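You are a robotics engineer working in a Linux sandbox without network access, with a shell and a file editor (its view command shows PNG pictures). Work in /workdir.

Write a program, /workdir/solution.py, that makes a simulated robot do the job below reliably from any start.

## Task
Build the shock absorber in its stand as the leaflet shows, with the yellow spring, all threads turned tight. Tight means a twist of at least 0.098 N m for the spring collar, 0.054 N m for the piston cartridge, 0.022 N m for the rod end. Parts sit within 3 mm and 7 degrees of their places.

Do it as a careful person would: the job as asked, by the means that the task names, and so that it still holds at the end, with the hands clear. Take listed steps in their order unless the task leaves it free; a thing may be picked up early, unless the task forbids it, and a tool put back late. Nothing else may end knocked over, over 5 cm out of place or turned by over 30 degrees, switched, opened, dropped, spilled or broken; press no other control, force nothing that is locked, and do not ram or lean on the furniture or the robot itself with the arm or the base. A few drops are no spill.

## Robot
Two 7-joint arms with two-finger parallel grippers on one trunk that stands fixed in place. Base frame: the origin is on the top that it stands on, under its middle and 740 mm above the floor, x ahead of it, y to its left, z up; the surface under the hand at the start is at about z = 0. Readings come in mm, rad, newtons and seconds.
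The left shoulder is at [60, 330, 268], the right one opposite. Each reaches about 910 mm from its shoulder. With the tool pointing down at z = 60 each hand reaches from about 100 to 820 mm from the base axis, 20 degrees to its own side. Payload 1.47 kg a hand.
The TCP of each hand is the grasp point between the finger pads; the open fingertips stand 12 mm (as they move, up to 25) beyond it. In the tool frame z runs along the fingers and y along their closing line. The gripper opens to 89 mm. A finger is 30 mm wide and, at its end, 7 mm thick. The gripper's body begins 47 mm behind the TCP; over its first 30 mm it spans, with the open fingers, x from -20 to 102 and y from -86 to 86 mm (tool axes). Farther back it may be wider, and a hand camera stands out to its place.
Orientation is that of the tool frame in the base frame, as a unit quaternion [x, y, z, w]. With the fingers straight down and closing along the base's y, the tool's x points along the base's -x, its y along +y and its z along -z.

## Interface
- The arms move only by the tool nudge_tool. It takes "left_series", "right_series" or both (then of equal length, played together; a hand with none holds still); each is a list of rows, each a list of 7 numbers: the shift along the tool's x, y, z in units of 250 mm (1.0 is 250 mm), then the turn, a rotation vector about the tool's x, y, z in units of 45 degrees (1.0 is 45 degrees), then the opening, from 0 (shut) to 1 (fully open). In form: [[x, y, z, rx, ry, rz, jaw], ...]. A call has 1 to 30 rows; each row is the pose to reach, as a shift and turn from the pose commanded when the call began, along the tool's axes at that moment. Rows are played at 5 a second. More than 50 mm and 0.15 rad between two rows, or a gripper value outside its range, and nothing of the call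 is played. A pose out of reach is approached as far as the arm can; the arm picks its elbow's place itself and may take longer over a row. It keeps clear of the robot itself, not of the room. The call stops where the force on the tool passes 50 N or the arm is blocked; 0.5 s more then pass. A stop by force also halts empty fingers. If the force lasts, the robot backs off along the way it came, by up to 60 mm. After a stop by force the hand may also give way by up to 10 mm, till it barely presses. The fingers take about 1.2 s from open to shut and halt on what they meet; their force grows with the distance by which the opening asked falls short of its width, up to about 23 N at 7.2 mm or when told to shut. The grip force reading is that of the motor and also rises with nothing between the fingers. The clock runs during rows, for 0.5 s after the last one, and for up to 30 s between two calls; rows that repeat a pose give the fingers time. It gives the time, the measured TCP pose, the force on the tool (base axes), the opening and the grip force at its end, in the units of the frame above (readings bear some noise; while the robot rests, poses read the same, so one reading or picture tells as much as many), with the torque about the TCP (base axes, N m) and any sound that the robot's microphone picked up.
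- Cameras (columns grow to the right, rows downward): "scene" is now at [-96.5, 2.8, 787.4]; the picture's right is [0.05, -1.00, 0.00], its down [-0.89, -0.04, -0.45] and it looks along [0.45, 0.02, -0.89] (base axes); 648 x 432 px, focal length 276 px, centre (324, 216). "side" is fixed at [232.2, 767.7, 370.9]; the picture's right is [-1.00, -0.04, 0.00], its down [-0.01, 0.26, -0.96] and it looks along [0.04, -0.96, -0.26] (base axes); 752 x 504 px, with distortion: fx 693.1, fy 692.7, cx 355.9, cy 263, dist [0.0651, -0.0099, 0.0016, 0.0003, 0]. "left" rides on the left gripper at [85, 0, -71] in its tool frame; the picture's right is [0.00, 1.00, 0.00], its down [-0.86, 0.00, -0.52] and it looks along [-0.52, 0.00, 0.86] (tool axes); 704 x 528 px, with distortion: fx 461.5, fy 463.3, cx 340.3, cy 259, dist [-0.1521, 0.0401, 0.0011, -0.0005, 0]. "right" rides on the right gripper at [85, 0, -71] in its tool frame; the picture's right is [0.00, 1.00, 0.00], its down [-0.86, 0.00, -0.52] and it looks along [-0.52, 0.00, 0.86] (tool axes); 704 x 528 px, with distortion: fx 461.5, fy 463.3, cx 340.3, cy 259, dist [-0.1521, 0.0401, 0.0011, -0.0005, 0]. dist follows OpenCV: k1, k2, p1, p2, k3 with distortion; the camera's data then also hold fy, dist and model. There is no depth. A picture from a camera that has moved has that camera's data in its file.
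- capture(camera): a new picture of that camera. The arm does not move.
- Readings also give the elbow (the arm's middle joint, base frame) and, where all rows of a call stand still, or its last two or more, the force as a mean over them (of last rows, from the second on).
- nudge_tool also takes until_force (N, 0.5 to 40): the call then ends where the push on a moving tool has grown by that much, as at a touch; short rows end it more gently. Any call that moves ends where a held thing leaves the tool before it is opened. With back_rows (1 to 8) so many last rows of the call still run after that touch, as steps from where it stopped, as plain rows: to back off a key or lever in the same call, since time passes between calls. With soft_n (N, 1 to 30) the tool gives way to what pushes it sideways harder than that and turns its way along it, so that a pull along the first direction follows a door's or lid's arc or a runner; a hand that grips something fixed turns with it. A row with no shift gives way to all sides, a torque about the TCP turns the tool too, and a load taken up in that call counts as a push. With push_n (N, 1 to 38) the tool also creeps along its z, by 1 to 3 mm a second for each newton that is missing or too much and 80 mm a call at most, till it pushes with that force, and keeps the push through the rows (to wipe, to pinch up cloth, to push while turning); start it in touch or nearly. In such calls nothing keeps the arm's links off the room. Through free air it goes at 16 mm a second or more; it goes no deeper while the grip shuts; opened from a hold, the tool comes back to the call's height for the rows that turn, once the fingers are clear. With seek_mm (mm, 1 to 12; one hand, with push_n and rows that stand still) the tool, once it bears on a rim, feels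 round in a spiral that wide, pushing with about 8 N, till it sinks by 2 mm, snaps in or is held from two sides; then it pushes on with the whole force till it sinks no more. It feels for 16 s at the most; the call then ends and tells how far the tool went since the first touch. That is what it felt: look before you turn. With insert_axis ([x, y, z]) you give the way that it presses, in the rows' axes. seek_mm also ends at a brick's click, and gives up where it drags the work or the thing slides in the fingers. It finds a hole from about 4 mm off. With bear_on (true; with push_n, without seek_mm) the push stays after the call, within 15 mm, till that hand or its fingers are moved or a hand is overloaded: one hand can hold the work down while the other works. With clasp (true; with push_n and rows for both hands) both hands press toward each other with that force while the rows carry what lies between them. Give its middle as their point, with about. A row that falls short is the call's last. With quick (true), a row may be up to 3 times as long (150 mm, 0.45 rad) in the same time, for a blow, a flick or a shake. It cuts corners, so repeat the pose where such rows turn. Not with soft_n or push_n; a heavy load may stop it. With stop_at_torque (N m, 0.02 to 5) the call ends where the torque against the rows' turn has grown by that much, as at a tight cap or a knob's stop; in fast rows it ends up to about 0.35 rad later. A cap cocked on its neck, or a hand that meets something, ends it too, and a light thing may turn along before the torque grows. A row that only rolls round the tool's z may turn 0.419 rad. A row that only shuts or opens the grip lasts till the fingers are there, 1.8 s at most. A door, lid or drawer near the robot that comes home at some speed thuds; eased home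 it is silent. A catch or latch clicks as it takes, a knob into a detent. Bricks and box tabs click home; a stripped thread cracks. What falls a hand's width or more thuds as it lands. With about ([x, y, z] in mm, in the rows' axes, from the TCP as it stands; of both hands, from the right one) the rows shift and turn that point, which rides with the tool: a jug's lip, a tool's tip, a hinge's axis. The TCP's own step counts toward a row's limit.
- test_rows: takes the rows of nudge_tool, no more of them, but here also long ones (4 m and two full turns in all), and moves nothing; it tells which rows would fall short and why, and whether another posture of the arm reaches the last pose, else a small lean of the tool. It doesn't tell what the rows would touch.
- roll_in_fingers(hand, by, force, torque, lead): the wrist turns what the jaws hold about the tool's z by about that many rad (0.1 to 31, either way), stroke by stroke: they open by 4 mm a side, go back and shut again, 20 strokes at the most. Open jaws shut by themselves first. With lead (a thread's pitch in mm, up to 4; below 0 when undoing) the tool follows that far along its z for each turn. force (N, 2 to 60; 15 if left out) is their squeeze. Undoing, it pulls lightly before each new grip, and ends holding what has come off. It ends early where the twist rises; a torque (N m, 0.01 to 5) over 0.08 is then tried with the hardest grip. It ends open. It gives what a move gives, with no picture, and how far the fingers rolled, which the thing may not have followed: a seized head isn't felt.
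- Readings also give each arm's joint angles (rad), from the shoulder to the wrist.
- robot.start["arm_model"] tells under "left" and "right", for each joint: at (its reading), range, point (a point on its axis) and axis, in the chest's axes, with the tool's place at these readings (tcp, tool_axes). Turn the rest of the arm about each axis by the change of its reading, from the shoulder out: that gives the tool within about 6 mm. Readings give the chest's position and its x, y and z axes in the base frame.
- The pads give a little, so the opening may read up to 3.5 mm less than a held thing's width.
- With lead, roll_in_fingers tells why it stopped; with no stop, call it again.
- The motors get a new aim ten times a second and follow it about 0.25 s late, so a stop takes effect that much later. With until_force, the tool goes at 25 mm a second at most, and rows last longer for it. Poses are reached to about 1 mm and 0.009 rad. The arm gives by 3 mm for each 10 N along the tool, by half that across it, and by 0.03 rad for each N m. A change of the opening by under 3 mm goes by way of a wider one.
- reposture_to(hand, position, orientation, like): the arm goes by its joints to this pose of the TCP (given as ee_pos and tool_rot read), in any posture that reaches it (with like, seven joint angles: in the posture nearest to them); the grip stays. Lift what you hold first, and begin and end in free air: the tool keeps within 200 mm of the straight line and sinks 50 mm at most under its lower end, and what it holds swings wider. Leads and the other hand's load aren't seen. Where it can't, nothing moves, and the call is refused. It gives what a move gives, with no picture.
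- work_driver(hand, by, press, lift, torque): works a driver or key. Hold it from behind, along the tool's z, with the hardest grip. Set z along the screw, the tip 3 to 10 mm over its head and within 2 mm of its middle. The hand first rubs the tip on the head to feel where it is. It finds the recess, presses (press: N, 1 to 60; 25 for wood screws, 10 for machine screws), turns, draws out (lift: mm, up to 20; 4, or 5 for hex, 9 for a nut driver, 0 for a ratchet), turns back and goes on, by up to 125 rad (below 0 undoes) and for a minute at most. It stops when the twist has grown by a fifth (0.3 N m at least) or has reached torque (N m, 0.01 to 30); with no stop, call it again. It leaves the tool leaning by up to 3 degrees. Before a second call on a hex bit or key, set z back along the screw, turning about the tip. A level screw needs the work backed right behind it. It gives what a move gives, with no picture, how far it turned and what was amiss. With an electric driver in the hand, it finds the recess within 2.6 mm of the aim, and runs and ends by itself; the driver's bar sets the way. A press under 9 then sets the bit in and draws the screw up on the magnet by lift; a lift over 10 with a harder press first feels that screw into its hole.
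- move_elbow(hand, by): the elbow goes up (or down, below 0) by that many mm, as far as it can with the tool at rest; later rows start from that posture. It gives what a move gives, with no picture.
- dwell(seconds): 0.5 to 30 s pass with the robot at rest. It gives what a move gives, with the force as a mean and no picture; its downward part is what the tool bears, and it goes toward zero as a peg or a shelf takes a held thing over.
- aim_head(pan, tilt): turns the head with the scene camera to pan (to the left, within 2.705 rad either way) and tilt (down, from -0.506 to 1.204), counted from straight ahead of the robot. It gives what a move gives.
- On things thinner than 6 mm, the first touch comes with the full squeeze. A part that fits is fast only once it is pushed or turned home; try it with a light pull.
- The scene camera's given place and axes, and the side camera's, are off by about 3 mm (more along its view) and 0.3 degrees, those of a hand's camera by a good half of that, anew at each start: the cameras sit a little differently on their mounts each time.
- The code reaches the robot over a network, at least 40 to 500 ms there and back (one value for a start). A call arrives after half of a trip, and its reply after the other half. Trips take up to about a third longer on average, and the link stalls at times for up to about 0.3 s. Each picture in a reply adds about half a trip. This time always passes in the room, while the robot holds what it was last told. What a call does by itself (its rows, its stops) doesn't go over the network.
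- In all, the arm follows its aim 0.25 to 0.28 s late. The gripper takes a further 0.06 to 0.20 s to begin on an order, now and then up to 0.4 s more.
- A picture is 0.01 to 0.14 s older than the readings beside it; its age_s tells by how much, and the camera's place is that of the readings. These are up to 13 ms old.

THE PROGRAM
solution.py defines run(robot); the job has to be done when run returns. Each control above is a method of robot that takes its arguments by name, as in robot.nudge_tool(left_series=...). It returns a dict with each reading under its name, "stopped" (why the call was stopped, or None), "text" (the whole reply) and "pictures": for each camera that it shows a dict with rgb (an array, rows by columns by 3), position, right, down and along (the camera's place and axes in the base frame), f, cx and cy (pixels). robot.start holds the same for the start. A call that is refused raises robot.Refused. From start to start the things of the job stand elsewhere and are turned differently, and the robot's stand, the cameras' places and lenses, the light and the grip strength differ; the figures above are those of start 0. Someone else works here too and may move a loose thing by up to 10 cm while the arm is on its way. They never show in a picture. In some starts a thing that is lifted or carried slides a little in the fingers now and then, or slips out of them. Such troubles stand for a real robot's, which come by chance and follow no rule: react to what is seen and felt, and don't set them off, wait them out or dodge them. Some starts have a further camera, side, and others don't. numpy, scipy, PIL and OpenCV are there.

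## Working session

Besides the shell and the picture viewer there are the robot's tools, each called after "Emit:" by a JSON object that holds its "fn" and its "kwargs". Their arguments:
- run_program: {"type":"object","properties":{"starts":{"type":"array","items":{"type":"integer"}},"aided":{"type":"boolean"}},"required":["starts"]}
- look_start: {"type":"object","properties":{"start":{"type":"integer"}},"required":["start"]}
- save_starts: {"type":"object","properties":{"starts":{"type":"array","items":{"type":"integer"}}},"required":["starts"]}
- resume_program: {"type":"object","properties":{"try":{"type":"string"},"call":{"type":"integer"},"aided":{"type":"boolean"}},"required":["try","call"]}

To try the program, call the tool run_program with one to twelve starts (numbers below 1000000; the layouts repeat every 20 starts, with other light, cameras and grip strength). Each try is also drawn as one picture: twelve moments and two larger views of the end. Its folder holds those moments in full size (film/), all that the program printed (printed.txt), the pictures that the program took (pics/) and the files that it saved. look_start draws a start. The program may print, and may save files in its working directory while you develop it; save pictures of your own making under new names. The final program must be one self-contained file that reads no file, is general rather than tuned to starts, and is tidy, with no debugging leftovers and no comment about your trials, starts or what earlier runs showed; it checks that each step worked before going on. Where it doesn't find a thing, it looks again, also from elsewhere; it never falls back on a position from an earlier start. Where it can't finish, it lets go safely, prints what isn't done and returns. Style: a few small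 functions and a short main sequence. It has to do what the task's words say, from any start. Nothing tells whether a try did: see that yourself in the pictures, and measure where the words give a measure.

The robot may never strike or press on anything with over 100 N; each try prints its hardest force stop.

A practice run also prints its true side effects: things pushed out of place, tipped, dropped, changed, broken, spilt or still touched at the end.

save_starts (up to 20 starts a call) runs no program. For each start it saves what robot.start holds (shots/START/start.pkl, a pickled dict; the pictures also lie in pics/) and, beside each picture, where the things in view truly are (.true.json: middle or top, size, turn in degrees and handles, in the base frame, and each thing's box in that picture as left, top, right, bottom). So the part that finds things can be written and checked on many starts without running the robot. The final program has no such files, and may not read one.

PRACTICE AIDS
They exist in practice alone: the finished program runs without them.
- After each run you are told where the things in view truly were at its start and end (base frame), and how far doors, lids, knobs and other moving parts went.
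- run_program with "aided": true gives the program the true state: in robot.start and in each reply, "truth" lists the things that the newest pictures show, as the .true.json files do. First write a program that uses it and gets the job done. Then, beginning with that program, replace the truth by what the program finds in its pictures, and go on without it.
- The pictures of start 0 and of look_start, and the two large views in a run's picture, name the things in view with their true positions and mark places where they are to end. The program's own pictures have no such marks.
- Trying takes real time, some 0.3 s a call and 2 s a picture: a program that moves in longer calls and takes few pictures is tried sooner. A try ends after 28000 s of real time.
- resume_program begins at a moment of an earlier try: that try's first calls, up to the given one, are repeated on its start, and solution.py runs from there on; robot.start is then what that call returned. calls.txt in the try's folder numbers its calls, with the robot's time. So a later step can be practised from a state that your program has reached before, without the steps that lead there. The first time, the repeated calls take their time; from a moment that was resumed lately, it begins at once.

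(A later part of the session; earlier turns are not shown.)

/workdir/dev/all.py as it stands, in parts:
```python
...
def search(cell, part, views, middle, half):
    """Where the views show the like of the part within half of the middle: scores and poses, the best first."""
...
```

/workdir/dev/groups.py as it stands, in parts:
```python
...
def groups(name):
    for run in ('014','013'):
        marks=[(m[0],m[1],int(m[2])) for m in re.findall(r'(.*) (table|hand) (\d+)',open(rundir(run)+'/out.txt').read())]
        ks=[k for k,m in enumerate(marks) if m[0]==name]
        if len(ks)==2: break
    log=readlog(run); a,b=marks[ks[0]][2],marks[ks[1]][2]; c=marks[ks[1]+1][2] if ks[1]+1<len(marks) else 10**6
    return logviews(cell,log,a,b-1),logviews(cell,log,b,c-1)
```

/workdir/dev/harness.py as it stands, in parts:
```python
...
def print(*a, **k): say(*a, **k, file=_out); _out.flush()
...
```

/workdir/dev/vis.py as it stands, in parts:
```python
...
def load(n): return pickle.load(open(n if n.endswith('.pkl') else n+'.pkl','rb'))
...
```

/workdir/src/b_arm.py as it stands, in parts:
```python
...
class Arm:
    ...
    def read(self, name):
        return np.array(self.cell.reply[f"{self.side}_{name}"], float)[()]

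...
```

Emit:
{"fn": "run_program", "kwargs": {"starts": [85,99,84,87,94,80,81,82]}}

```text
start 85: the program ran to its end; ended at 1383 s after 556 calls; force stops 0; side effects: none; picture: runs/033_start85/film.png
truly, at the start (base frame, mm): shock body middle [224.0, -24.0, 47.0], turned -90.0 degrees; bump stop middle [145.0, 34.0, 5.0], turned -56.0 degrees; yellow spring middle [117.0, -217.0, 39.0], turned -15.0 degrees; spring cup middle [359.0, -190.0, 15.0], turned 34.0 degrees; spring collar middle [215.0, -294.0, 13.0], turned -112.0 degrees; piston cartridge middle [394.0, -78.0, 34.0], turned -155.0 degrees; rod end middle [146.0, 97.0, 13.0], turned 154.0 degrees; shock leaflet middle [547.0, -59.0, 133.0], turned -94.0 degrees; green spring middle [309.0, -319.0, 48.0], turned -90.0 degrees; shock board middle [269.0, -134.0, 12.0], turned -90.0 degrees; shock stand middle [239.0, -134.0, 21.0], turned -90.0 degrees
truly, at the end (base frame, mm): shock body middle [239.0, -134.0, 51.0], turned 88.0 degrees; bump stop middle [239.0, -134.0, 106.0], turned 107.0 degrees; yellow spring middle [239.0, -135.0, 86.0], turned -99.0 degrees; spring cup middle [239.0, -135.0, 127.0], turned -94.0 degrees; spring collar middle [239.0, -134.0, 43.0], turned 82.0 degrees; piston cartridge middle [239.0, -135.0, 107.0], turned 140.0 degrees; rod end middle [239.0, -135.0, 145.0], turned -90.0 degrees; green spring middle [309.0, -319.0, 48.0], turned -90.0 degrees; folded blue t-shirt middle [264.0, 615.0, 31.0], turned -89.0 degrees
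The shock absorber is built. 1 retries 365 MB 197 s

start 99: the program ran to its end; ended at 1524 s after 575 calls; force stops 0; side effects: none; picture: runs/033_start99/film.png
truly, at the start (base frame, mm): shock body middle [274.0, 26.0, 47.0], turned -90.0 degrees; bump stop middle [191.0, 138.0, 5.0], turned 32.0 degrees; yellow spring middle [149.0, -160.0, 39.0], turned 15.0 degrees; spring cup middle [173.0, -258.0, 6.0], turned 33.0 degrees; spring collar middle [136.0, -45.0, 4.0], turned 136.0 degrees; piston cartridge middle [400.0, -260.0, 43.0], turned -155.0 degrees; rod end middle [439.0, -254.0, 13.0], turned -142.0 degrees; shock leaflet middle [581.0, -123.0, 133.0], turned -96.0 degrees; shock board middle [319.0, -84.0, 12.0], turned -90.0 degrees; shock stand middle [289.0, -84.0, 21.0], turned -90.0 degrees; green spring middle [359.0, -269.0, 48.0], turned -90.0 degrees
truly, at the end (base frame, mm): shock body middle [289.0, -83.0, 51.0], turned -93.0 degrees; bump stop middle [289.0, -83.0, 106.0], turned 142.0 degrees; yellow spring middle [288.0, -83.0, 86.0], turned -156.0 degrees; spring cup middle [289.0, -82.0, 127.0], turned -96.0 degrees; spring collar middle [289.0, -83.0, 43.0], turned -57.0 degrees; piston cartridge middle [289.0, -83.0, 107.0], turned 48.0 degrees; rod end middle [289.0, -82.0, 145.0], turned 137.0 degrees; green spring middle [359.0, -269.0, 48.0], turned -90.0 degrees
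The shock absorber is built. 1 retries 375 MB 213 s

start 84: the program ran to its end; ended at 1710 s after 676 calls; force stops 0; side effects: none; picture: runs/033_start84/film.png
truly, at the start (base frame, mm): shock body middle [274.0, -24.0, 47.0], turned -90.0 degrees; bump stop middle [320.0, -353.0, 14.0], turned 92.0 degrees; yellow spring middle [405.0, 64.0, 48.0], turned 10.0 degrees; spring cup middle [163.0, -186.0, 6.0], turned 153.0 degrees; spring collar middle [376.0, -41.0, 13.0], turned 177.0 degrees; piston cartridge middle [286.0, -64.0, 43.0], turned -165.0 degrees; rod end middle [319.0, 121.0, 5.0], turned -12.0 degrees; shock leaflet middle [593.0, -204.0, 133.0], turned -78.0 degrees; green spring middle [359.0, -319.0, 48.0], turned -90.0 degrees; shock stand middle [289.0, -134.0, 21.0], turned -90.0 degrees; shock board middle [319.0, -134.0, 12.0], turned -90.0 degrees
truly, at the end (base frame, mm): shock body middle [289.0, -134.0, 51.0], turned -93.0 degrees; bump stop middle [289.0, -135.0, 106.0], turned -48.0 degrees; yellow spring middle [290.0, -135.0, 86.0], turned 156.0 degrees; spring cup middle [289.0, -135.0, 127.0], turned 0.0 degrees; spring collar middle [289.0, -134.0, 43.0], turned 83.0 degrees; piston cartridge middle [289.0, -135.0, 107.0], turned 122.0 degrees; rod end middle [289.0, -135.0, 145.0], turned 90.0 degrees; green spring middle [359.0, -319.0, 48.0], turned -90.0 degrees; folded blue t-shirt middle [313.0, 615.0, 31.0], turned -89.0 degrees; shock leaflet middle [593.0, -204.0, 133.0], turned -78.0 degrees
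The shock absorber is built. 2 retries 378 MB 201 s

start 87: the program ran to its end; ended at 1188 s after 510 calls; force stops 0; side effects: none; picture: runs/033_start87/film.png
truly, at the start (base frame, mm): shock body middle [224.0, 126.0, 47.0], turned -90.0 degrees; bump stop middle [346.0, 129.0, 14.0], turned 30.0 degrees; yellow spring middle [106.0, -60.0, 39.0], turned -26.0 degrees; spring cup middle [144.0, 13.0, 6.0], turned -38.0 degrees; spring collar middle [362.0, 2.0, 13.0], turned -167.0 degrees; piston cartridge middle [309.0, -56.0, 43.0], turned 78.0 degrees; rod end middle [332.0, 180.0, 22.0], turned -56.0 degrees; shock leaflet middle [543.0, 25.0, 133.0], turned -79.0 degrees; green spring middle [309.0, -169.0, 48.0], turned -90.0 degrees; shock board middle [269.0, 16.0, 12.0], turned -90.0 degrees; shock stand middle [239.0, 16.0, 21.0], turned -90.0 degrees
truly, at the end (base frame, mm): shock body middle [239.0, 15.0, 51.0], turned -92.0 degrees; bump stop middle [239.0, 15.0, 106.0], turned -120.0 degrees; yellow spring middle [239.0, 16.0, 86.0], turned 166.0 degrees; spring cup middle [239.0, 15.0, 127.0], turned 149.0 degrees; spring collar middle [239.0, 15.0, 43.0], turned 175.0 degrees; piston cartridge middle [239.0, 15.0, 107.0], turned 137.0 degrees; rod end middle [239.0, 15.0, 145.0], turned 92.0 degrees; green spring middle [309.0, -169.0, 48.0], turned -90.0 degrees
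The shock absorber is built. 0 retries 365 MB 143 s

start 94: the program ran to its end; ended at 1486 s after 646 calls; force stops 0; side effects: none; picture: runs/033_start94/film.png
truly, at the start (base frame, mm): shock body middle [274.0, 76.0, 47.0], turned -90.0 degrees; bump stop middle [390.0, 51.0, 14.0], turned -116.0 degrees; yellow spring middle [433.0, -5.0, 39.0], turned 166.0 degrees; spring cup middle [102.0, -17.0, 6.0], turned -89.0 degrees; spring collar middle [385.0, -19.0, 13.0], turned 78.0 degrees; piston cartridge middle [447.0, 102.0, 34.0], turned 51.0 degrees; rod end middle [200.0, -60.0, 5.0], turned -74.0 degrees; green spring middle [359.0, -219.0, 48.0], turned -90.0 degrees; shock leaflet middle [601.0, -104.0, 133.0], turned -84.0 degrees; shock stand middle [289.0, -34.0, 21.0], turned -90.0 degrees; shock board middle [319.0, -34.0, 12.0], turned -90.0 degrees
truly, at the end (base frame, mm): shock body middle [289.0, -35.0, 51.0], turned -93.0 degrees; bump stop middle [289.0, -35.0, 106.0], turned 118.0 degrees; yellow spring middle [289.0, -35.0, 86.0], turned 30.0 degrees; spring cup middle [289.0, -35.0, 127.0], turned 144.0 degrees; spring collar middle [289.0, -35.0, 43.0], turned -38.0 degrees; piston cartridge middle [289.0, -35.0, 107.0], turned -64.0 degrees; rod end middle [289.0, -35.0, 145.0], turned -89.0 degrees; green spring middle [359.0, -219.0, 48.0], turned -90.0 degrees
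The shock absorber is built. 2 retries 364 MB 171 s

start 80: the program ran to its end; ended at 1351 s after 526 calls; force stops 0; side effects: none; picture: runs/033_start80/film.png
truly, at the start (base frame, mm): shock body middle [274.0, 26.0, 47.0], turned -90.0 degrees; bump stop middle [395.0, -274.0, 14.0], turned -87.0 degrees; yellow spring middle [438.0, 120.0, 39.0], turned 171.0 degrees; spring cup middle [427.0, -175.0, 10.0], turned 104.0 degrees; spring collar middle [186.0, -177.0, 4.0], turned 116.0 degrees; piston cartridge middle [401.0, -235.0, 43.0], turned 123.0 degrees; rod end middle [391.0, 168.0, 13.0], turned 89.0 degrees; green spring middle [359.0, -269.0, 48.0], turned -90.0 degrees; shock stand middle [289.0, -84.0, 21.0], turned -90.0 degrees; shock board middle [319.0, -84.0, 12.0], turned -90.0 degrees; shock leaflet middle [607.0, -146.0, 133.0], turned -94.0 degrees
truly, at the end (base frame, mm): shock body middle [289.0, -85.0, 51.0], turned -93.0 degrees; bump stop middle [289.0, -85.0, 106.0], turned 163.0 degrees; yellow spring middle [290.0, -85.0, 86.0], turned -33.0 degrees; spring cup middle [289.0, -85.0, 127.0], turned 117.0 degrees; spring collar middle [289.0, -85.0, 43.0], turned -64.0 degrees; piston cartridge middle [289.0, -85.0, 107.0], turned 99.0 degrees; rod end middle [289.0, -85.0, 145.0], turned 89.0 degrees; green spring middle [359.0, -269.0, 48.0], turned -90.0 degrees
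The shock absorber is built. 0 retries 369 MB 165 s

start 81: the program ran to its end; ended at 1408 s after 568 calls; force stops 0; side effects: none; picture: runs/033_start81/film.png
truly, at the start (base frame, mm): shock body middle [274.0, -24.0, 47.0], turned -90.0 degrees; bump stop middle [398.0, 45.0, 14.0], turned -127.0 degrees; yellow spring middle [176.0, -85.0, 13.0], turned 91.0 degrees; spring cup middle [214.0, -153.0, 12.0], turned -122.0 degrees; spring collar middle [398.0, 97.0, 13.0], turned -65.0 degrees; piston cartridge middle [341.0, -247.0, 43.0], turned 37.0 degrees; rod end middle [386.0, -280.0, 22.0], turned 77.0 degrees; green spring middle [359.0, -319.0, 48.0], turned -90.0 degrees; shock leaflet middle [596.0, -160.0, 133.0], turned -86.0 degrees; shock board middle [319.0, -134.0, 12.0], turned -90.0 degrees; shock stand middle [289.0, -134.0, 21.0], turned -90.0 degrees
truly, at the end (base frame, mm): shock body middle [289.0, -134.0, 51.0], turned -93.0 degrees; bump stop middle [289.0, -135.0, 106.0], turned 82.0 degrees; yellow spring middle [290.0, -135.0, 86.0], turned 34.0 degrees; spring cup middle [289.0, -135.0, 127.0], turned -144.0 degrees; spring collar middle [289.0, -134.0, 43.0], turned 143.0 degrees; piston cartridge middle [289.0, -135.0, 107.0], turned -110.0 degrees; rod end middle [289.0, -135.0, 145.0], turned -90.0 degrees; green spring middle [359.0, -319.0, 48.0], turned -90.0 degrees; folded blue t-shirt middle [314.0, 615.0, 31.0], turned -89.0 degrees
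The shock absorber is built. 0 retries 371 MB 198 s

start 82: the program ran to its end; ended at 1486 s after 661 calls; force stops 0; side effects: none; picture: runs/033_start82/film.png
truly, at the start (base frame, mm): shock body middle [274.0, -24.0, 47.0], turned -90.0 degrees; bump stop middle [335.0, -205.0, 14.0], turned 163.0 degrees; yellow spring middle [202.0, -162.0, 39.0], turned -71.0 degrees; spring cup middle [184.0, -248.0, 6.0], turned 21.0 degrees; spring collar middle [403.0, 92.0, 13.0], turned -129.0 degrees; piston cartridge middle [244.0, 74.0, 43.0], turned 19.0 degrees; rod end middle [229.0, -75.0, 22.0], turned 4.0 degrees; green spring middle [359.0, -319.0, 48.0], turned -90.0 degrees; shock leaflet middle [596.0, -119.0, 133.0], turned -99.0 degrees; shock stand middle [289.0, -134.0, 21.0], turned -90.0 degrees; shock board middle [319.0, -134.0, 12.0], turned -90.0 degrees
truly, at the end (base frame, mm): shock body middle [289.0, -133.0, 51.0], turned 86.0 degrees; bump stop middle [290.0, -133.0, 106.0], turned -1.0 degrees; yellow spring middle [289.0, -133.0, 86.0], turned 75.0 degrees; spring cup middle [290.0, -132.0, 127.0], turned -77.0 degrees; spring collar middle [289.0, -133.0, 43.0], turned -152.0 degrees; piston cartridge middle [289.0, -132.0, 107.0], turned -180.0 degrees; rod end middle [289.0, -132.0, 145.0], turned -89.0 degrees; green spring middle [359.0, -319.0, 48.0], turned -90.0 degrees; folded blue t-shirt middle [313.0, 615.0, 31.0], turned -89.0 degrees
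The shock absorber is built. 2 retries 375 MB 176 s
```

```bash
cd /workdir; for d in runs/033_start*; do echo $d $(grep -c REFUSED $d/out.txt) refusals; grep -h "Trying again" $d/out.txt; done; sed -n '/===== rod end/,$p' runs/033_start99/out.txt | cut -c1-260
```

```text
runs/033_start80 0 refusals
runs/033_start81 2 refusals
runs/033_start82 0 refusals
Trying again: the fingers did not close on the bump stop.
Trying again: the hand met something on its way to the spring cup.
runs/033_start84 17 refusals
Trying again: the fingers did not close on the bump stop.
Trying again: no way to hand the rod end over.
runs/033_start85 8 refusals
Trying again: the left arm found no way to its place.
runs/033_start87 1 refusals
runs/033_start94 0 refusals
Trying again: the fingers did not close on the spring collar.
Trying again: no way to hand the rod end over.
runs/033_start99 0 refusals
Trying again: the spring cup is no longer where it was.
===== rod end 484 1187.2
close rod end 1.49 [439.3, -253.9, -0.3] 0 None
approach rod end right pitch 0 lean 0 in tool [ 0.   0.  36.5] 14.5 0.18
last look 0.78 0.76 [-0.13 -0.19 -0.  ]
[505] closed right t 1233.5 [439.3, -253.9, 36.5] F [-0.4, -0.1, 0.2] T [-0.01, 0.01, 0.01] w 14.8 27.3 
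hold rod end 3 [0.32, 0.19, 0.31, 0.28] [ 0.11  0.07 -0.16] [-0.32  0.17 -0.1 ]
axis [0.47, 0.48, 0.47] [ 0.29  0.07 19.95] [  0.58   2.08 139.54]
[521] above right t 1268.3 [289.3, -81.1, 179.5] F [0.3, 0.5, 1.3] T [0.02, -0.03, 0.02] w 14.8 27.4 
[ -0.32   0.17 143.07]
[522] entered right t 1270.3 [289.9, -81.2, 176.7] F [-0.2, -0.8, 0.8] T [0.02, -0.02, -0.01] w 14.8 28.3 stopped in row 6 (right hand): the force on the tool changed by as much as was asked; the 
[  0.29   0.12 140.27]
[524] above right t 1272.8 [289.8, -81.4, 179.0] F [0.0, 0.5, 0.0] T [0.03, -0.01, 0.0] w 14.8 27.5 
[  0.18  -0.12 142.57]
[525] entered right t 1275.0 [289.4, -80.4, 176.5] F [0.8, 0.0, 0.9] T [0.02, -0.02, 0.0] w 14.8 28.3 stopped in row 6 (right hand): the force on the tool changed by as much as was asked; the 
[ -0.21   0.92 140.08]
[526] above right t 1276.3 [289.6, -81.8, 178.4] F [0.7, 0.1, -0.3] T [0.0, 0.0, -0.05] w 14.8 27.7 
[ -0.02  -0.51 141.96]
[527] entered right t 1278.5 [288.9, -82.1, 173.9] F [-0.4, -0.9, 1.2] T [-0.12, 0.03, 0.0] w 14.8 28.2 stopped in row 7 (right hand): the force on the tool changed by as much as was asked; the 
[ -0.7   -0.81 137.45]
[531] upright right t 1283.5 [288.8, -83.5, 173.7] F [-0.3, -1.2, -0.5] T [-0.15, -0.01, 0.0] w 14.8 28.3 
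[531] low right t 1283.5 [288.8, -83.5, 173.7] F [-0.3, -1.2, -0.5] T [-0.15, -0.01, 0.0] w 14.8 28.3 
[ -0.15   0.57 137.2 ] 137.0
[532] low right t 1285.2 [289.2, -83.9, 173.8] F [-0.3, -1.1, 1.9] T [-0.12, -0.02, -0.02] w 14.8 27.8 stopped in row 4 (right hand): the force on the tool changed by as much as was asked; the 
[  0.25   0.17 137.3 ] 137.0
[533] rolled right t 1348.9 [288.8, -83.3, 171.8] F [-1.0, 0.0, -0.1] T [-0.01, 0.0, -0.02] w 22.5 0.0 
['fingers rolled: 21.118', 'strokes: 7']
[537] rolled right t 1422.8 [287.4, -82.4, 167.5] F [0.1, -0.1, 0.2] T [0.02, 0.0, 0.01] w 22.5 0.0 
['fingers rolled: 19.199', 'strokes: 7']
[539] rolled right t 1448.6 [288.7, -83.2, 168.2] F [1.2, -0.4, 0.4] T [0.01, 0.03, 0.02] w 22.5 0.1 the twist at the wrist rose to the torque asked for
['fingers rolled: 2.339', 'strokes: 3', 'stopped: the twist at the wrist rose to the torque asked for']
[540] rolled right t 1460.2 [289.1, -83.2, 168.1] F [0.0, 0.1, -0.1] T [0.01, 0.02, 0.02] w 21.6 0.3 the twist at the wrist rose to the torque asked for
['fingers rolled: 0.035', 'strokes: 2', 'stopped: the twist at the wrist rose to the torque asked for']
axis [0.33, 0.48, 0.48] [ 0.15 -0.01 19.88] [ -0.84  -6.07 139.32]
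inspect rod end 3 [(0.67, 132.2), (0.65, 132.2), (0.37, 132.3), (0.36, 132.2)] [  0.48  -0.5  132.17] None
===== straighten 552 1479.4 43.30541654426899 1.0
approach rod end right pitch 0 lean 3 in tool [ 0. -0. 32.] 14.5 0.0
[560] upright right t 1496.7 [288.5, -82.9, 163.6] F [-0.4, 0.0, 0.0] T [-0.05, -0.01, -0.01] w 14.9 27.7 
axis [0.47, 0.47, 0.45] [-0.03  0.32 20.08] [ -0.35   2.02 139.67]
inspect rod end 3 [(0.62, 132.1), (0.55, 132.4), (0.37, 131.9), (0.35, 131.8)] [  0.29  -0.23 132.07] None
The shock absorber is built.
```

View /workdir/runs/033_start99/film.png

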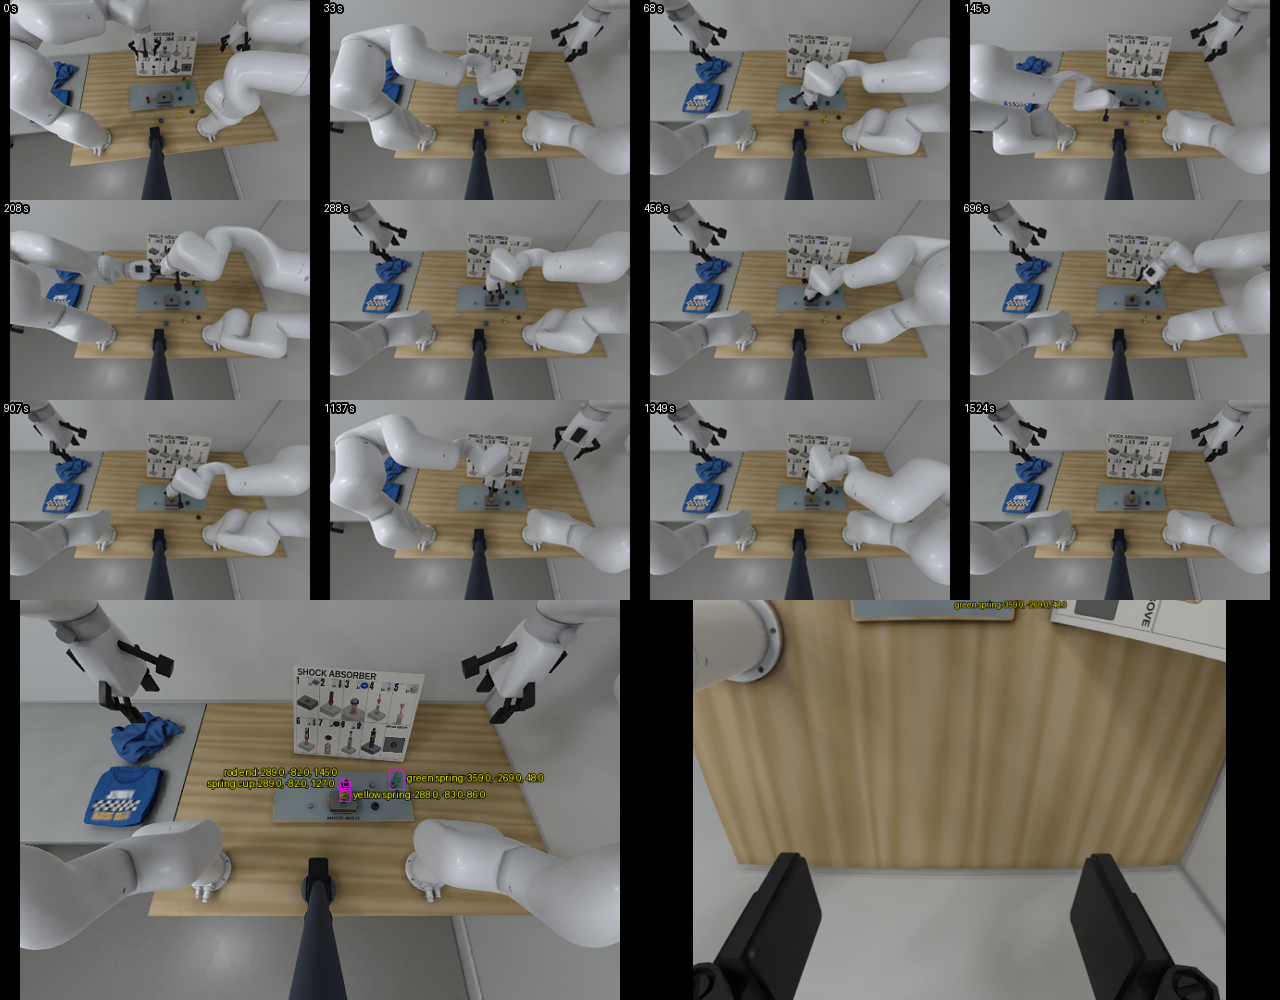

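```bash
cd /workdir; python - <<'EOF'
import glob,re
for d in sorted(glob.glob('runs/03[0-3]_start*')):
    try: t=open(d+'/out.txt').read()
    except: continue
    if '===== rod end' not in t: continue
    t=t[t.index('===== rod end'):]
    L=t.splitlines()
    ent=[(L[i],L[i+1]) for i in range(len(L)-1) if ' entered ' in L[i]]
    low=[(L[i],L[i+1]) for i in range(len(L)-1) if ' low ' in L[i]]
    rolls=re.findall(r"fingers rolled: ([-\d.]+)",t)
    st=re.search(r'===== straighten \d+ [\d.]+ ([-\d.e]+)',t)
    if not low: continue
    g=lambda s: re.search(r'F (\[.*?\]) T (\[.*?\]) w ([\d.]+)',s).groups()
    print(d[5:], len(ent), 'ent',ent[-1][1],*g(ent[-1][0]),'| low',low[-1][1][:24],*g(low[-1][0])[:2], 'sum',round(sum(map(float,rolls)),1), 'spin', st and round(float(st.group(1))))
EOF
```

```text
030_start40 1 ent [ -0.29  -0.11 136.62] [-0.3, -0.1, 1.8] [0.04, 0.06, -0.01] 15.0 | low [  0.11  -0.01 136.71] 1 [0.5, 0.0, 0.1] [0.0, 0.0, 0.0] sum 37.6 spin -1
030_start41 1 ent [ -0.14  -0.27 136.49] [-0.7, 1.1, 0.0] [0.03, 0.04, 0.02] 10.8 | low [  0.07   0.05 136.64] 1 [-0.5, 0.1, 1.2] [-0.02, 0.02, -0.02] sum 37.8 spin 0
030_start42 1 ent [  0.01   0.54 136.65] [0.3, -0.9, 1.4] [0.06, -0.02, -0.01] 14.8 | low [  0.52   0.26 136.95] 1 [0.5, 0.2, 1.0] [-0.05, 0.04, -0.01] sum 37.6 spin -3
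030_start44 1 ent [  0.32   0.46 137.26] [1.0, -0.2, 1.2] [-0.02, 0.02, 0.0] 15.1 | low [ -0.02   0.42 136.51] 1 [0.1, -0.5, 1.5] [0.04, -0.02, -0.02] sum 37.9 spin -8
030_start49 1 ent [ -0.18   0.65 136.65] [0.0, -0.8, 0.6] [-0.03, 0.01, 0.0] 14.9 | low [  0.15   0.36 136.84] 1 [0.2, -0.4, 0.7] [-0.07, 0.01, 0.01] sum 37.7 spin -2
030_start50 1 ent [ -0.04   0.05 136.64] [0.0, -0.2, 2.6] [0.01, 0.02, 0.01] 15.1 | low [  0.05  -0.05 136.61] 1 [-0.8, 0.9, -0.1] [0.03, -0.01, 0.03] sum 37.6 spin 0
030_start52 1 ent [  0.16  -0.81 136.46] [-1.1, 0.6, 1.9] [0.1, -0.03, 0.01] 14.8 | low [  0.62   0.68 137.08] 1 [0.2, -0.3, 0.8] [-0.05, 0.05, 0.01] sum 37.6 spin -1
030_start53 1 ent [  0.96  -0.24 136.42] [0.1, -0.1, 2.9] [0.0, 0.03, 0.0] 14.9 | low [  0.27   0.07 137.56] 1 [-0.7, 0.0, 0.8] [-0.02, -0.01, 0.02] sum 38.0 spin -1
030_start57 1 ent [  0.34  -0.84 136.27] [0.5, -0.5, -0.8] [-0.13, -0.03, 0.03] 14.8 | low [  0.23  -0.09 136.19] 1 [0.1, 0.2, 0.7] [0.02, -0.01, -0.01] sum 37.7 spin -5
030_start58 1 ent [ -0.84  -0.33 136.68] [0.7, 0.3, 0.8] [0.0, -0.06, 0.0] 15.0 | low [ -0.39   0.34 136.74] 1 [-0.2, -0.2, 1.2] [0.01, 0.03, -0.01] sum 37.7 spin 0
031_start62 1 ent [ -0.01  -0.23 136.79] [0.2, 0.4, 0.4] [-0.02, -0.07, -0.03] 15.0 | low [ -0.17   0.63 136.64] 1 [0.3, -1.0, 1.0] [-0.09, -0.05, 0.03] sum 37.6 spin 0
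031_start64 1 ent [  0.3   -0.74 137.3 ] [-0.1, 0.3, 2.9] [0.06, 0.05, 0.02] 15.1 | low [  0.64   0.21 136.83] 1 [0.6, -0.4, 0.8] [0.0, 0.03, 0.02] sum 37.9 spin 152
031_start70 1 ent [ -0.35   0.39 136.72] [0.0, -0.5, 0.4] [-0.07, 0.03, 0.02] 15.9 | low [  0.92  -0.28 136.73] 1 [-0.2, 0.4, 0.4] [-0.02, 0.01, 0.03] sum 37.4 spin 8
032_start45 1 ent [  0.21   0.02 136.54] [0.3, 0.6, -0.1] [0.0, 0.07, 0.02] 14.5 | low [  0.24  -0.07 136.85] 1 [-0.1, 0.2, -0.1] [0.02, 0.03, -0.04] sum 37.8 spin -4
032_start47 1 ent [  0.55  -0.18 136.35] [-0.7, 0.0, 2.6] [0.04, 0.07, -0.02] 14.8 | low [ -0.21  -0.23 136.5 ] 1 [-0.2, -0.7, 0.6] [0.02, -0.01, -0.02] sum 37.6 spin -3
032_start64 1 ent [ -0.04   0.22 136.51] [-0.2, 0.0, 1.9] [0.02, -0.07, 0.01] 14.7 | low [  0.49  -0.09 136.38] 1 [-0.4, -0.7, 3.3] [-0.05, -0.01, 0.02] sum 37.8 spin -4
032_start73 1 ent [ -0.12  -0.51 136.74] [-0.2, 0.5, 1.6] [-0.01, -0.02, 0.0] 14.9 | low [  0.08  -0.65 136.68] 1 [0.0, 0.3, 1.8] [0.04, 0.04, 0.0] sum 38.0 spin -1
032_start74 1 ent [ -0.    -0.3  136.45] [0.4, 0.2, -0.3] [0.04, -0.03, 0.01] 14.9 | low [  0.65  -0.03 136.75] 1 [0.4, 0.2, 0.4] [0.04, 0.01, 0.01] sum 37.5 spin -3
032_start75 2 ent [  0.21  -0.96 137.74] [-0.2, -0.8, -0.9] [-0.09, -0.01, -0.01] 14.7 | low [  0.41   0.3  137.79] 1 [-0.1, -0.1, 0.2] [-0.17, 0.01, 0.02] sum 37.6 spin 145
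032_start76 1 ent [  0.54  -0.67 136.66] [-1.2, -0.8, 2.7] [-0.01, 0.08, 0.03] 15.1 | low [  0.09  -0.69 136.87] 1 [-0.1, 0.0, 0.9] [0.0, 0.02, 0.03] sum 37.6 spin -1
032_start79 1 ent [ -0.06   0.76 136.34] [-0.1, 0.1, 0.2] [0.0, 0.01, 0.02] 14.7 | low [  0.14   0.37 136.59] 1 [-0.6, -0.6, 0.4] [0.05, -0.02, 0.02] sum 37.8 spin 0
033_start80 1 ent [  0.26   0.15 136.65] [-0.7, 1.7, 0.5] [0.13, 0.02, 0.0] 14.8 | low [  0.06   0.04 136.59] 1 [1.2, -1.3, 0.2] [0.08, -0.03, 0.03] sum 37.6 spin -6
033_start81 1 ent [ -0.25   0.3  136.64] [-0.2, -0.3, -1.1] [0.01, -0.01, -0.01] 10.7 | low [  0.69   0.13 136.43] 1 [-0.3, -0.9, 1.7] [-0.02, 0.05, 0.01] sum 38.0 spin -3
033_start82 1 ent [  0.2    0.59 136.4 ] [0.2, -0.1, 0.1] [0.1, -0.02, 0.01] 14.8 | low [  0.31  -0.03 136.16] 1 [-0.1, -0.7, -0.6] [-0.01, -0.05, -0.01] sum 37.6 spin -4
033_start84 1 ent [ -0.06   0.95 136.74] [0.6, 1.4, 0.5] [0.15, -0.03, -0.01] 14.9 | low [  0.89   0.22 136.64] 1 [0.6, 0.3, 0.7] [0.05, 0.05, -0.03] sum 37.9 spin -3
033_start85 1 ent [  0.52  -0.19 136.37] [-0.1, -0.2, -1.1] [0.0, 0.02, 0.01] 14.7 | low [  0.3    0.01 136.87] 1 [-0.1, 0.2, 1.1] [-0.03, 0.01, 0.0] sum 37.9 spin -2
033_start87 1 ent [  0.06   0.56 136.78] [0.0, 0.4, 2.2] [0.01, 0.01, 0.03] 14.7 | low [  0.78  -0.29 137.05] 1 [-0.1, 0.4, 0.1] [0.04, -0.01, 0.01] sum 37.6 spin -1
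033_start94 1 ent [  0.22   0.3  136.32] [0.3, 0.2, 1.3] [-0.02, 0.02, -0.01] 14.7 | low [  0.07  -0.82 136.38] 1 [-0.5, 0.0, 1.3] [0.06, 0.01, 0.0] sum 37.5 spin -2
033_start99 3 ent [ -0.7   -0.81 137.45] [-0.4, -0.9, 1.2] [-0.12, 0.03, 0.0] 14.8 | low [  0.25   0.17 137.3 ] 1 [-0.3, -1.1, 1.9] [-0.12, -0.02, -0.02] sum 42.7 spin 43
```

```bash
cd /workdir; ls runs/031_start70 runs/031_start70/film; cat runs/031_start70/printed.txt | head; sed -n '/===== rod end/,$p' runs/031_start70/out.txt | cut -c1-220 | tail -22; cat runs/033_start84/out.txt | cut -c1-200 | sed -n '/===== bump/,/===== yellow/p;/===== rod end/,$p'
```

```text
runs/031_start70:
calls.txt
film
film.png
log.pkl
out.txt
pics
printed.txt
solution.py
states.pkl

runs/031_start70/film:
00_0s.png
01_36s.png
02_61s.png
03_129s.png
04_193s.png
05_271s.png
06_336s.png
07_539s.png
08_863s.png
09_1120s.png
10_1243s.png
11_1486s.png
The shock absorber is built. 1 retries 329 MB 154 s
[ -0.35   0.39 136.72]
[589] upright right t 1267.4 [290.7, -34.4, 174.1] F [0.1, 0.4, 0.5] T [0.0, 0.03, -0.01] w 15.9 28.1 
[589] low right t 1267.4 [290.7, -34.4, 174.1] F [0.1, 0.4, 0.5] T [0.0, 0.03, -0.01] w 15.9 28.1 
[  0.65  -0.48 136.73] 137.0
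[590] low right t 1268.9 [290.9, -34.2, 174.1] F [-0.2, 0.4, 0.4] T [-0.02, 0.01, 0.03] w 15.9 28.2 stopped in row 4 (right hand): the force on the tool changed by as much as was asked; the 
[  0.92  -0.28 136.73] 137.0
[591] rolled right t 1331.1 [290.4, -35.2, 169.8] F [-0.4, 0.4, -0.4] T [-0.04, -0.01, -0.02] w 23.6 0.2 
['fingers rolled: 21.118', 'strokes: 7']
[593] rolled right t 1391.6 [290.0, -34.8, 168.9] F [-0.4, -0.9, 0.3] T [-0.03, -0.01, -0.02] w 22.6 0.1 
['fingers rolled: 15.882', 'strokes: 6']
[595] rolled right t 1413.8 [288.9, -35.3, 169.2] F [0.5, -0.2, -0.1] T [0.01, 0.02, 0.01] w 22.5 0.2 the twist at the wrist rose to the torque asked for
['fingers rolled: 0.384', 'strokes: 2', 'stopped: the twist at the wrist rose to the torque asked for']
[598] rolled right t 1427.2 [289.0, -34.1, 170.0] F [-0.4, 0.2, 0.2] T [-0.02, 0.0, -0.03] w 23.2 0.2 the twist at the wrist rose to the torque asked for
['fingers rolled: 0.035', 'strokes: 2', 'stopped: the twist at the wrist rose to the torque asked for']
axis [0.5, 0.49, 0.48] [ 0.02  0.06 20.06] [ -0.04  -0.17 139.66]
inspect rod end 3 [(0.67, 132.3), (0.65, 132.4), (0.36, 132.2), (0.35, 132.1)] [  0.08   0.23 132.33] None
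===== straighten 611 1444.3 7.827801478008291 -1.0
approach rod end right pitch 0 lean 0 in tool [ 0. -0. 32.] 14.5 0.0
[621] upright right t 1462.1 [289.6, -34.7, 164.8] F [-0.5, 0.8, 1.6] T [0.1, 0.02, 0.01] w 14.9 27.9 
axis [0.47, 0.47, 0.47] [ 0.02  0.19 20.05] [ -0.    -0.59 139.65]
inspect rod end 3 [(0.58, 132.4), (0.34, 132.1), (0.32, 132.2), (0.27, 132.1)] [ -0.05   0.33 132.37] None
The shock absorber is built.
===== bump stop 253 704.3
close bump stop 1.56 [320.0, -352.7, 19.3] 180 None
approach bump stop right pitch 0 lean 0 in tool [ 0.   0.  25.7] 13.8 0.27
last look 0.69 0.89 [ 0.02 -0.27 -0.  ]
Trying again: the fingers did not close on the bump stop.
===== bump stop 286 768.8
close bump stop 0.0 [320.0, -352.7, 9.3] 0 None
survey bump stop [(1.57, [245.0, -309.0, 19.0]), (1.3, [245.0, -306.0, 12.0]), (1.2, [320.0, 126.0, -0.0]), (0.99, [487.0, -139.0, 13.0]), (0.78, [458.0, -17.0, 12.0])]
close bump stop 1.48 [245.2, -309.2, 9.2] 0 None
approach bump stop left pitch 0 lean 0 in tool [ 0.  -0.  25.7] 13.8 0.27
last look 0.65 0.83 [-0.19 -0.35 -0.  ]
[354] closed left t 911.9 [245.7, -309.1, 35.2] F [-0.6, 0.0, -0.4] T [-0.03, 0.01, 0.02] w 14.0 27.9 
hold bump stop 3 [0.38, 0.26, 0.42, 0.4] [-2.4   0.24  1.02] [-0.07  2.18  0.  ]
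axis [0.67, 0.67, 0.52] [-0.03 -0.15 19.94] [  0.36   8.49 139.23]
[371] above left t 946.1 [286.6, -123.1, 169.1] F [0.3, 0.2, -0.2] T [-0.02, 0.01, 0.03] w 14.0 27.7 
[ -0.37  -0.44 142.51]
[372] entered left t 949.0 [287.3, -123.8, 160.5] F [-0.2, -0.2, -0.1] T [0.0, -0.01, 0.02] w 14.0 28.1 
[  0.35  -0.52 133.88]
[374] upright left t 952.3 [286.7, -133.6, 160.8] F [-0.3, 0.0, 0.1] T [-0.03, 0.0, -0.01] w 14.0 27.8 
[375] low left t 955.8 [286.7, -133.6, 131.2] F [-0.3, -0.3, 0.2] T [0.04, 0.02, 0.01] w 14.0 27.5 
[  0.07  -0.16 104.15] 101.0
[376] low left t 958.7 [287.0, -133.8, 126.8] F [-0.2, -1.3, 0.0] T [-0.03, 0.02, 0.02] w 14.0 28.3 stopped in row 10 (left hand): the force on the tool changed by as much as was asked; the 
[ 0.37 -0.36 99.75] 101.0
axis [0.63, 0.62, 0.42] [-0.3  -0.3  20.11] [  0.27   9.71 139.29]
inspect bump stop 3 [(0.58, 100.9), (0.18, 109.6), (0.14, 110.5), (0.13, 123.7)] [ -0.08   0.37 100.89] None
===== yellow spring 389 983.5
===== rod end 540 1269.3
close rod end 1.58 [316.7, 108.9, 7.0] 98 None
approach rod end left pitch 105 lean 7 in tool [23.39  0.   19.04] 14.5 1.82
last look 0.68 0.97 [-0.21 -0.2   0.  ]
[559] closed left t 1314.8 [319.8, 129.7, 29.5] F [-0.4, -0.1, -0.2] T [-0.02, 0.0, 0.0] w 15.0 27.9 
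Trying again: no way to hand the rod end over.
===== rod end 570 1345.0
close rod end 1.5 [234.8, 30.6, 16.1] 98 None
approach rod end left pitch 90 lean 9 in tool [ 5.  -0.  22.4] 10.6 1.44
last look 0.66 0.66 [0.34 0.05 0.  ]
[593] closed left t 1392.8 [232.9, 31.9, 39.6] F [-1.1, 0.0, 0.5] T [0.02, -0.02, 0.02] w 10.8 27.9 
hold rod end 3 [0.38, 0.26, 0.34, 0.33] [-0.25 -0.22  0.19] [-0.77  0.13 -1.71]
hold rod end 3 [0.53, 0.28, 0.5, 0.38] [ 0.2   0.59 -0.3 ] [1.04 0.26 0.92]
axis [0.6, 0.59, 0.24] [-0.14 -0.39 20.03] [  0.68   9.29 139.23]
[629] above right t 1474.5 [289.8, -122.0, 180.6] F [-0.3, 0.3, 1.0] T [0.01, -0.03, 0.02] w 14.9 27.9 
[ -0.08  -0.2  142.77]
[630] entered right t 1477.0 [289.7, -121.5, 174.5] F [0.6, 1.4, 0.5] T [0.15, -0.03, -0.01] w 14.9 27.5 
[ -0.06   0.95 136.74]
[631] upright right t 1479.5 [288.5, -134.5, 175.0] F [0.1, 0.5, 0.2] T [0.08, -0.03, -0.02] w 14.9 27.8 
[631] low right t 1479.5 [288.5, -134.5, 175.0] F [0.1, 0.5, 0.2] T [0.08, -0.03, -0.02] w 14.9 27.8 
[ -0.33   0.07 136.74] 137.0
[632] low right t 1481.4 [289.8, -134.5, 174.9] F [0.6, 0.3, 0.7] T [0.05, 0.05, -0.03] w 14.9 28.4 stopped in row 5 (right hand): the force on the tool changed by as much as was asked; the 
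[  0.89   0.22 136.64] 137.0
[633] rolled right t 1544.4 [288.1, -134.5, 172.1] F [0.1, -0.1, 0.4] T [-0.01, 0.0, 0.0] w 22.6 0.1 
['stops so far: 1', 'fingers rolled: 21.118', 'strokes: 7']
[635] rolled right t 1606.2 [288.1, -134.7, 169.2] F [0.8, 0.5, -0.1] T [0.03, 0.01, -0.01] w 22.6 0.0 
['stops so far: 1', 'fingers rolled: 16.232', 'strokes: 6']
[638] rolled right t 1630.9 [289.1, -133.4, 170.4] F [-0.5, 0.3, -0.2] T [0.0, 0.0, 0.01] w 22.8 0.1 the twist at the wrist rose to the torque asked for
['stops so far: 1', 'fingers rolled: 0.489', 'strokes: 2', 'stopped: the twist at the wrist rose to the torque asked for']
[639] rolled right t 1642.8 [289.0, -133.3, 170.2] F [-0.2, -0.7, -0.7] T [0.0, 0.03, -0.01] w 20.4 0.0 the twist at the wrist rose to the torque asked for
['stops so far: 1', 'fingers rolled: 0.035', 'strokes: 2', 'stopped: the twist at the wrist rose to the torque asked for']
axis [0.47, 0.48, 0.48] [-0.21  0.06 20.01] [  0.37   0.15 139.61]
inspect rod end 3 [(0.59, 132.4), (0.57, 132.5), (0.33, 132.3), (0.31, 132.4)] [ -0.47   0.24 132.39] None
===== straighten 652 1663.7 -3.0674432379930145 -1.0
approach rod end right pitch 0 lean 0 in tool [ 0.  0. 32.] 14.5 0.0
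[661] upright right t 1683.0 [288.9, -134.8, 164.6] F [0.6, 0.8, 0.3] T [0.17, -0.01, -0.01] w 15.1 27.8 
axis [0.52, 0.52, 0.52] [-0.07 -0.11 19.79] [  0.29  -1.08 139.38]
inspect rod end 3 [(0.69, 132.5), (0.68, 132.5), (0.36, 132.4), (0.34, 132.3)] [ -0.4    0.16 132.49] None
The shock absorber is built.
```

```bash
cd /workdir/dev; cat at.py | head -40; cat x_straight.py; cat mkstate.py; python - <<'EOF'
import pickle,glob
for d in sorted(glob.glob('../runs/03[23]_start*')):
    f=open(d+'/log.pkl','rb'); n=0; last=''
    while True:
        try: name,k,r=pickle.load(f)
        except EOFError: break
        if isinstance(r,dict) and name!='start':
            s=[l for l in r['text'].split('\n') if l.startswith('stops so far')]
            s=s[0] if s else ''
            if s and s!=last: print(d[8:],n,name,r['clock'],s,'|',r['stopped'],{a:b for a,b in k.items() if 'series' not in a})
            last=s or last
            if r.get('stopped') and 'as much as was asked' not in r['stopped'] and 'twist' not in r['stopped']: print('   ',d[8:],n,name,r['stopped'][:150])
        n+=1
EOF
```

```text
from prep import *
def states(run):
    f=open(rundir(run)+'/states.pkl','rb'); out={}
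    while True:
        try: n,s=pickle.load(f); out[n]=s
        except EOFError: return out
class Run:
    """cell state and views at any call of a recorded run"""
    def __init__(s,run):
        s.log=readlog(run); s.st=states(run); s.cell=logcell(s.log); s.caps=[k for k,x in enumerate(s.log) if x[0]=='capture']
        s.out=open(rundir(run)+'/out.txt').read().splitlines()
        s.steps=[(l[6:].rsplit(' ',2)[0],int(l.split()[-2])) for l in s.out if l.startswith('=====') and 'straighten' not in l]
    def at(s,n):
        """state just before call n+1"""
        cell=s.cell; c,arms,parts=s.st[n]; vars(cell).update(c)
        for p,d in zip(cell.parts,parts): vars(p).update(d)
        for a,d in zip(cell.arms,arms): vars(a).update(d); a.load=next((p for p in cell.parts if p.name==d['load']),None)
        cell.reply={**cell.reply,**[x[2] for x in s.log[:n+1] if isinstance(x[2],dict) and 'left_ee_pos' in x[2]][-1]}
        return cell
    def views(s,lo,hi): return [logview(s.cell,s.log,k) for k in s.caps if lo<=k<=hi]
    def span(s,name,i=0):
        j=[j for j,(n,k) in enumerate(s.steps) if n==name][i]; return s.steps[j][1],(s.steps[j+1][1] if j+1<len(s.steps) else len(s.log)-2)
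    def truth(s,n): return logtruth(s.log,n+1)
def run(robot):
    robot = Recorder(robot)
    cell = Cell(robot); restore(cell)
    for a in cell.arms: a.aim = a.pose; a.opening = float(min(89, a.read('grip_width')))
    clear_hands(cell)
    top = cell.parts[-1]; inspect(cell, top)
    tipped = lambda: (inv(cell.stand) @ top.pose)[1, 3]
    for k in range(3):
        straighten(cell)
        say('set', round(tipped(), 1), true(cell, top), cell.reply['clock'])
        for _ in range(2):
            for _ in range(3): cell.call('dwell', seconds=30)
            inspect(cell, top)
            say('  later', round(tipped(), 1), true(cell, top), cell.reply['clock'])
    clear_hands(cell)
# mkstate.py run call : state after that call -> dev/state.py
import pickle,sys,glob,base64
f=open(sorted(glob.glob(f'/workdir/runs/{sys.argv[1]}*'))[0]+'/states.pkl','rb'); best=None
while True:
    try: n,s=pickle.load(f)
    except EOFError: break
    if n<=int(sys.argv[2]): best=s
open('/workdir/dev/state.py','w').write('STATE = %r\n'%base64.b64encode(pickle.dumps(best)))
    032_start74 119 reposture_to stopped (right hand): the held thing left the tool; the commanded pose is now the measured one
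033_start84 451 reposture_to 1119.9 stops so far: 1 | stopped (left hand): the arm was blocked (arm near the other arm); the commanded pose is now the measured one {'hand': 'left', 'position': [160.28345092778972, -187.0180093450146, 98.22931426664812], 'like': [1.3315894098782812, 0.33314471567432863, 0.0166245524609473, 2.0180433498571557, 0.1368737130991847, 0.7641677516385719, -1.3683856540703183], 'orientation': [-0.2584643425963533, 0.9646020585144796, -0.013545542219326015, -0.05055265177859398]}
    033_start84 451 reposture_to stopped (left hand): the arm was blocked (arm near the other arm); the commanded pose is now the measured one
```

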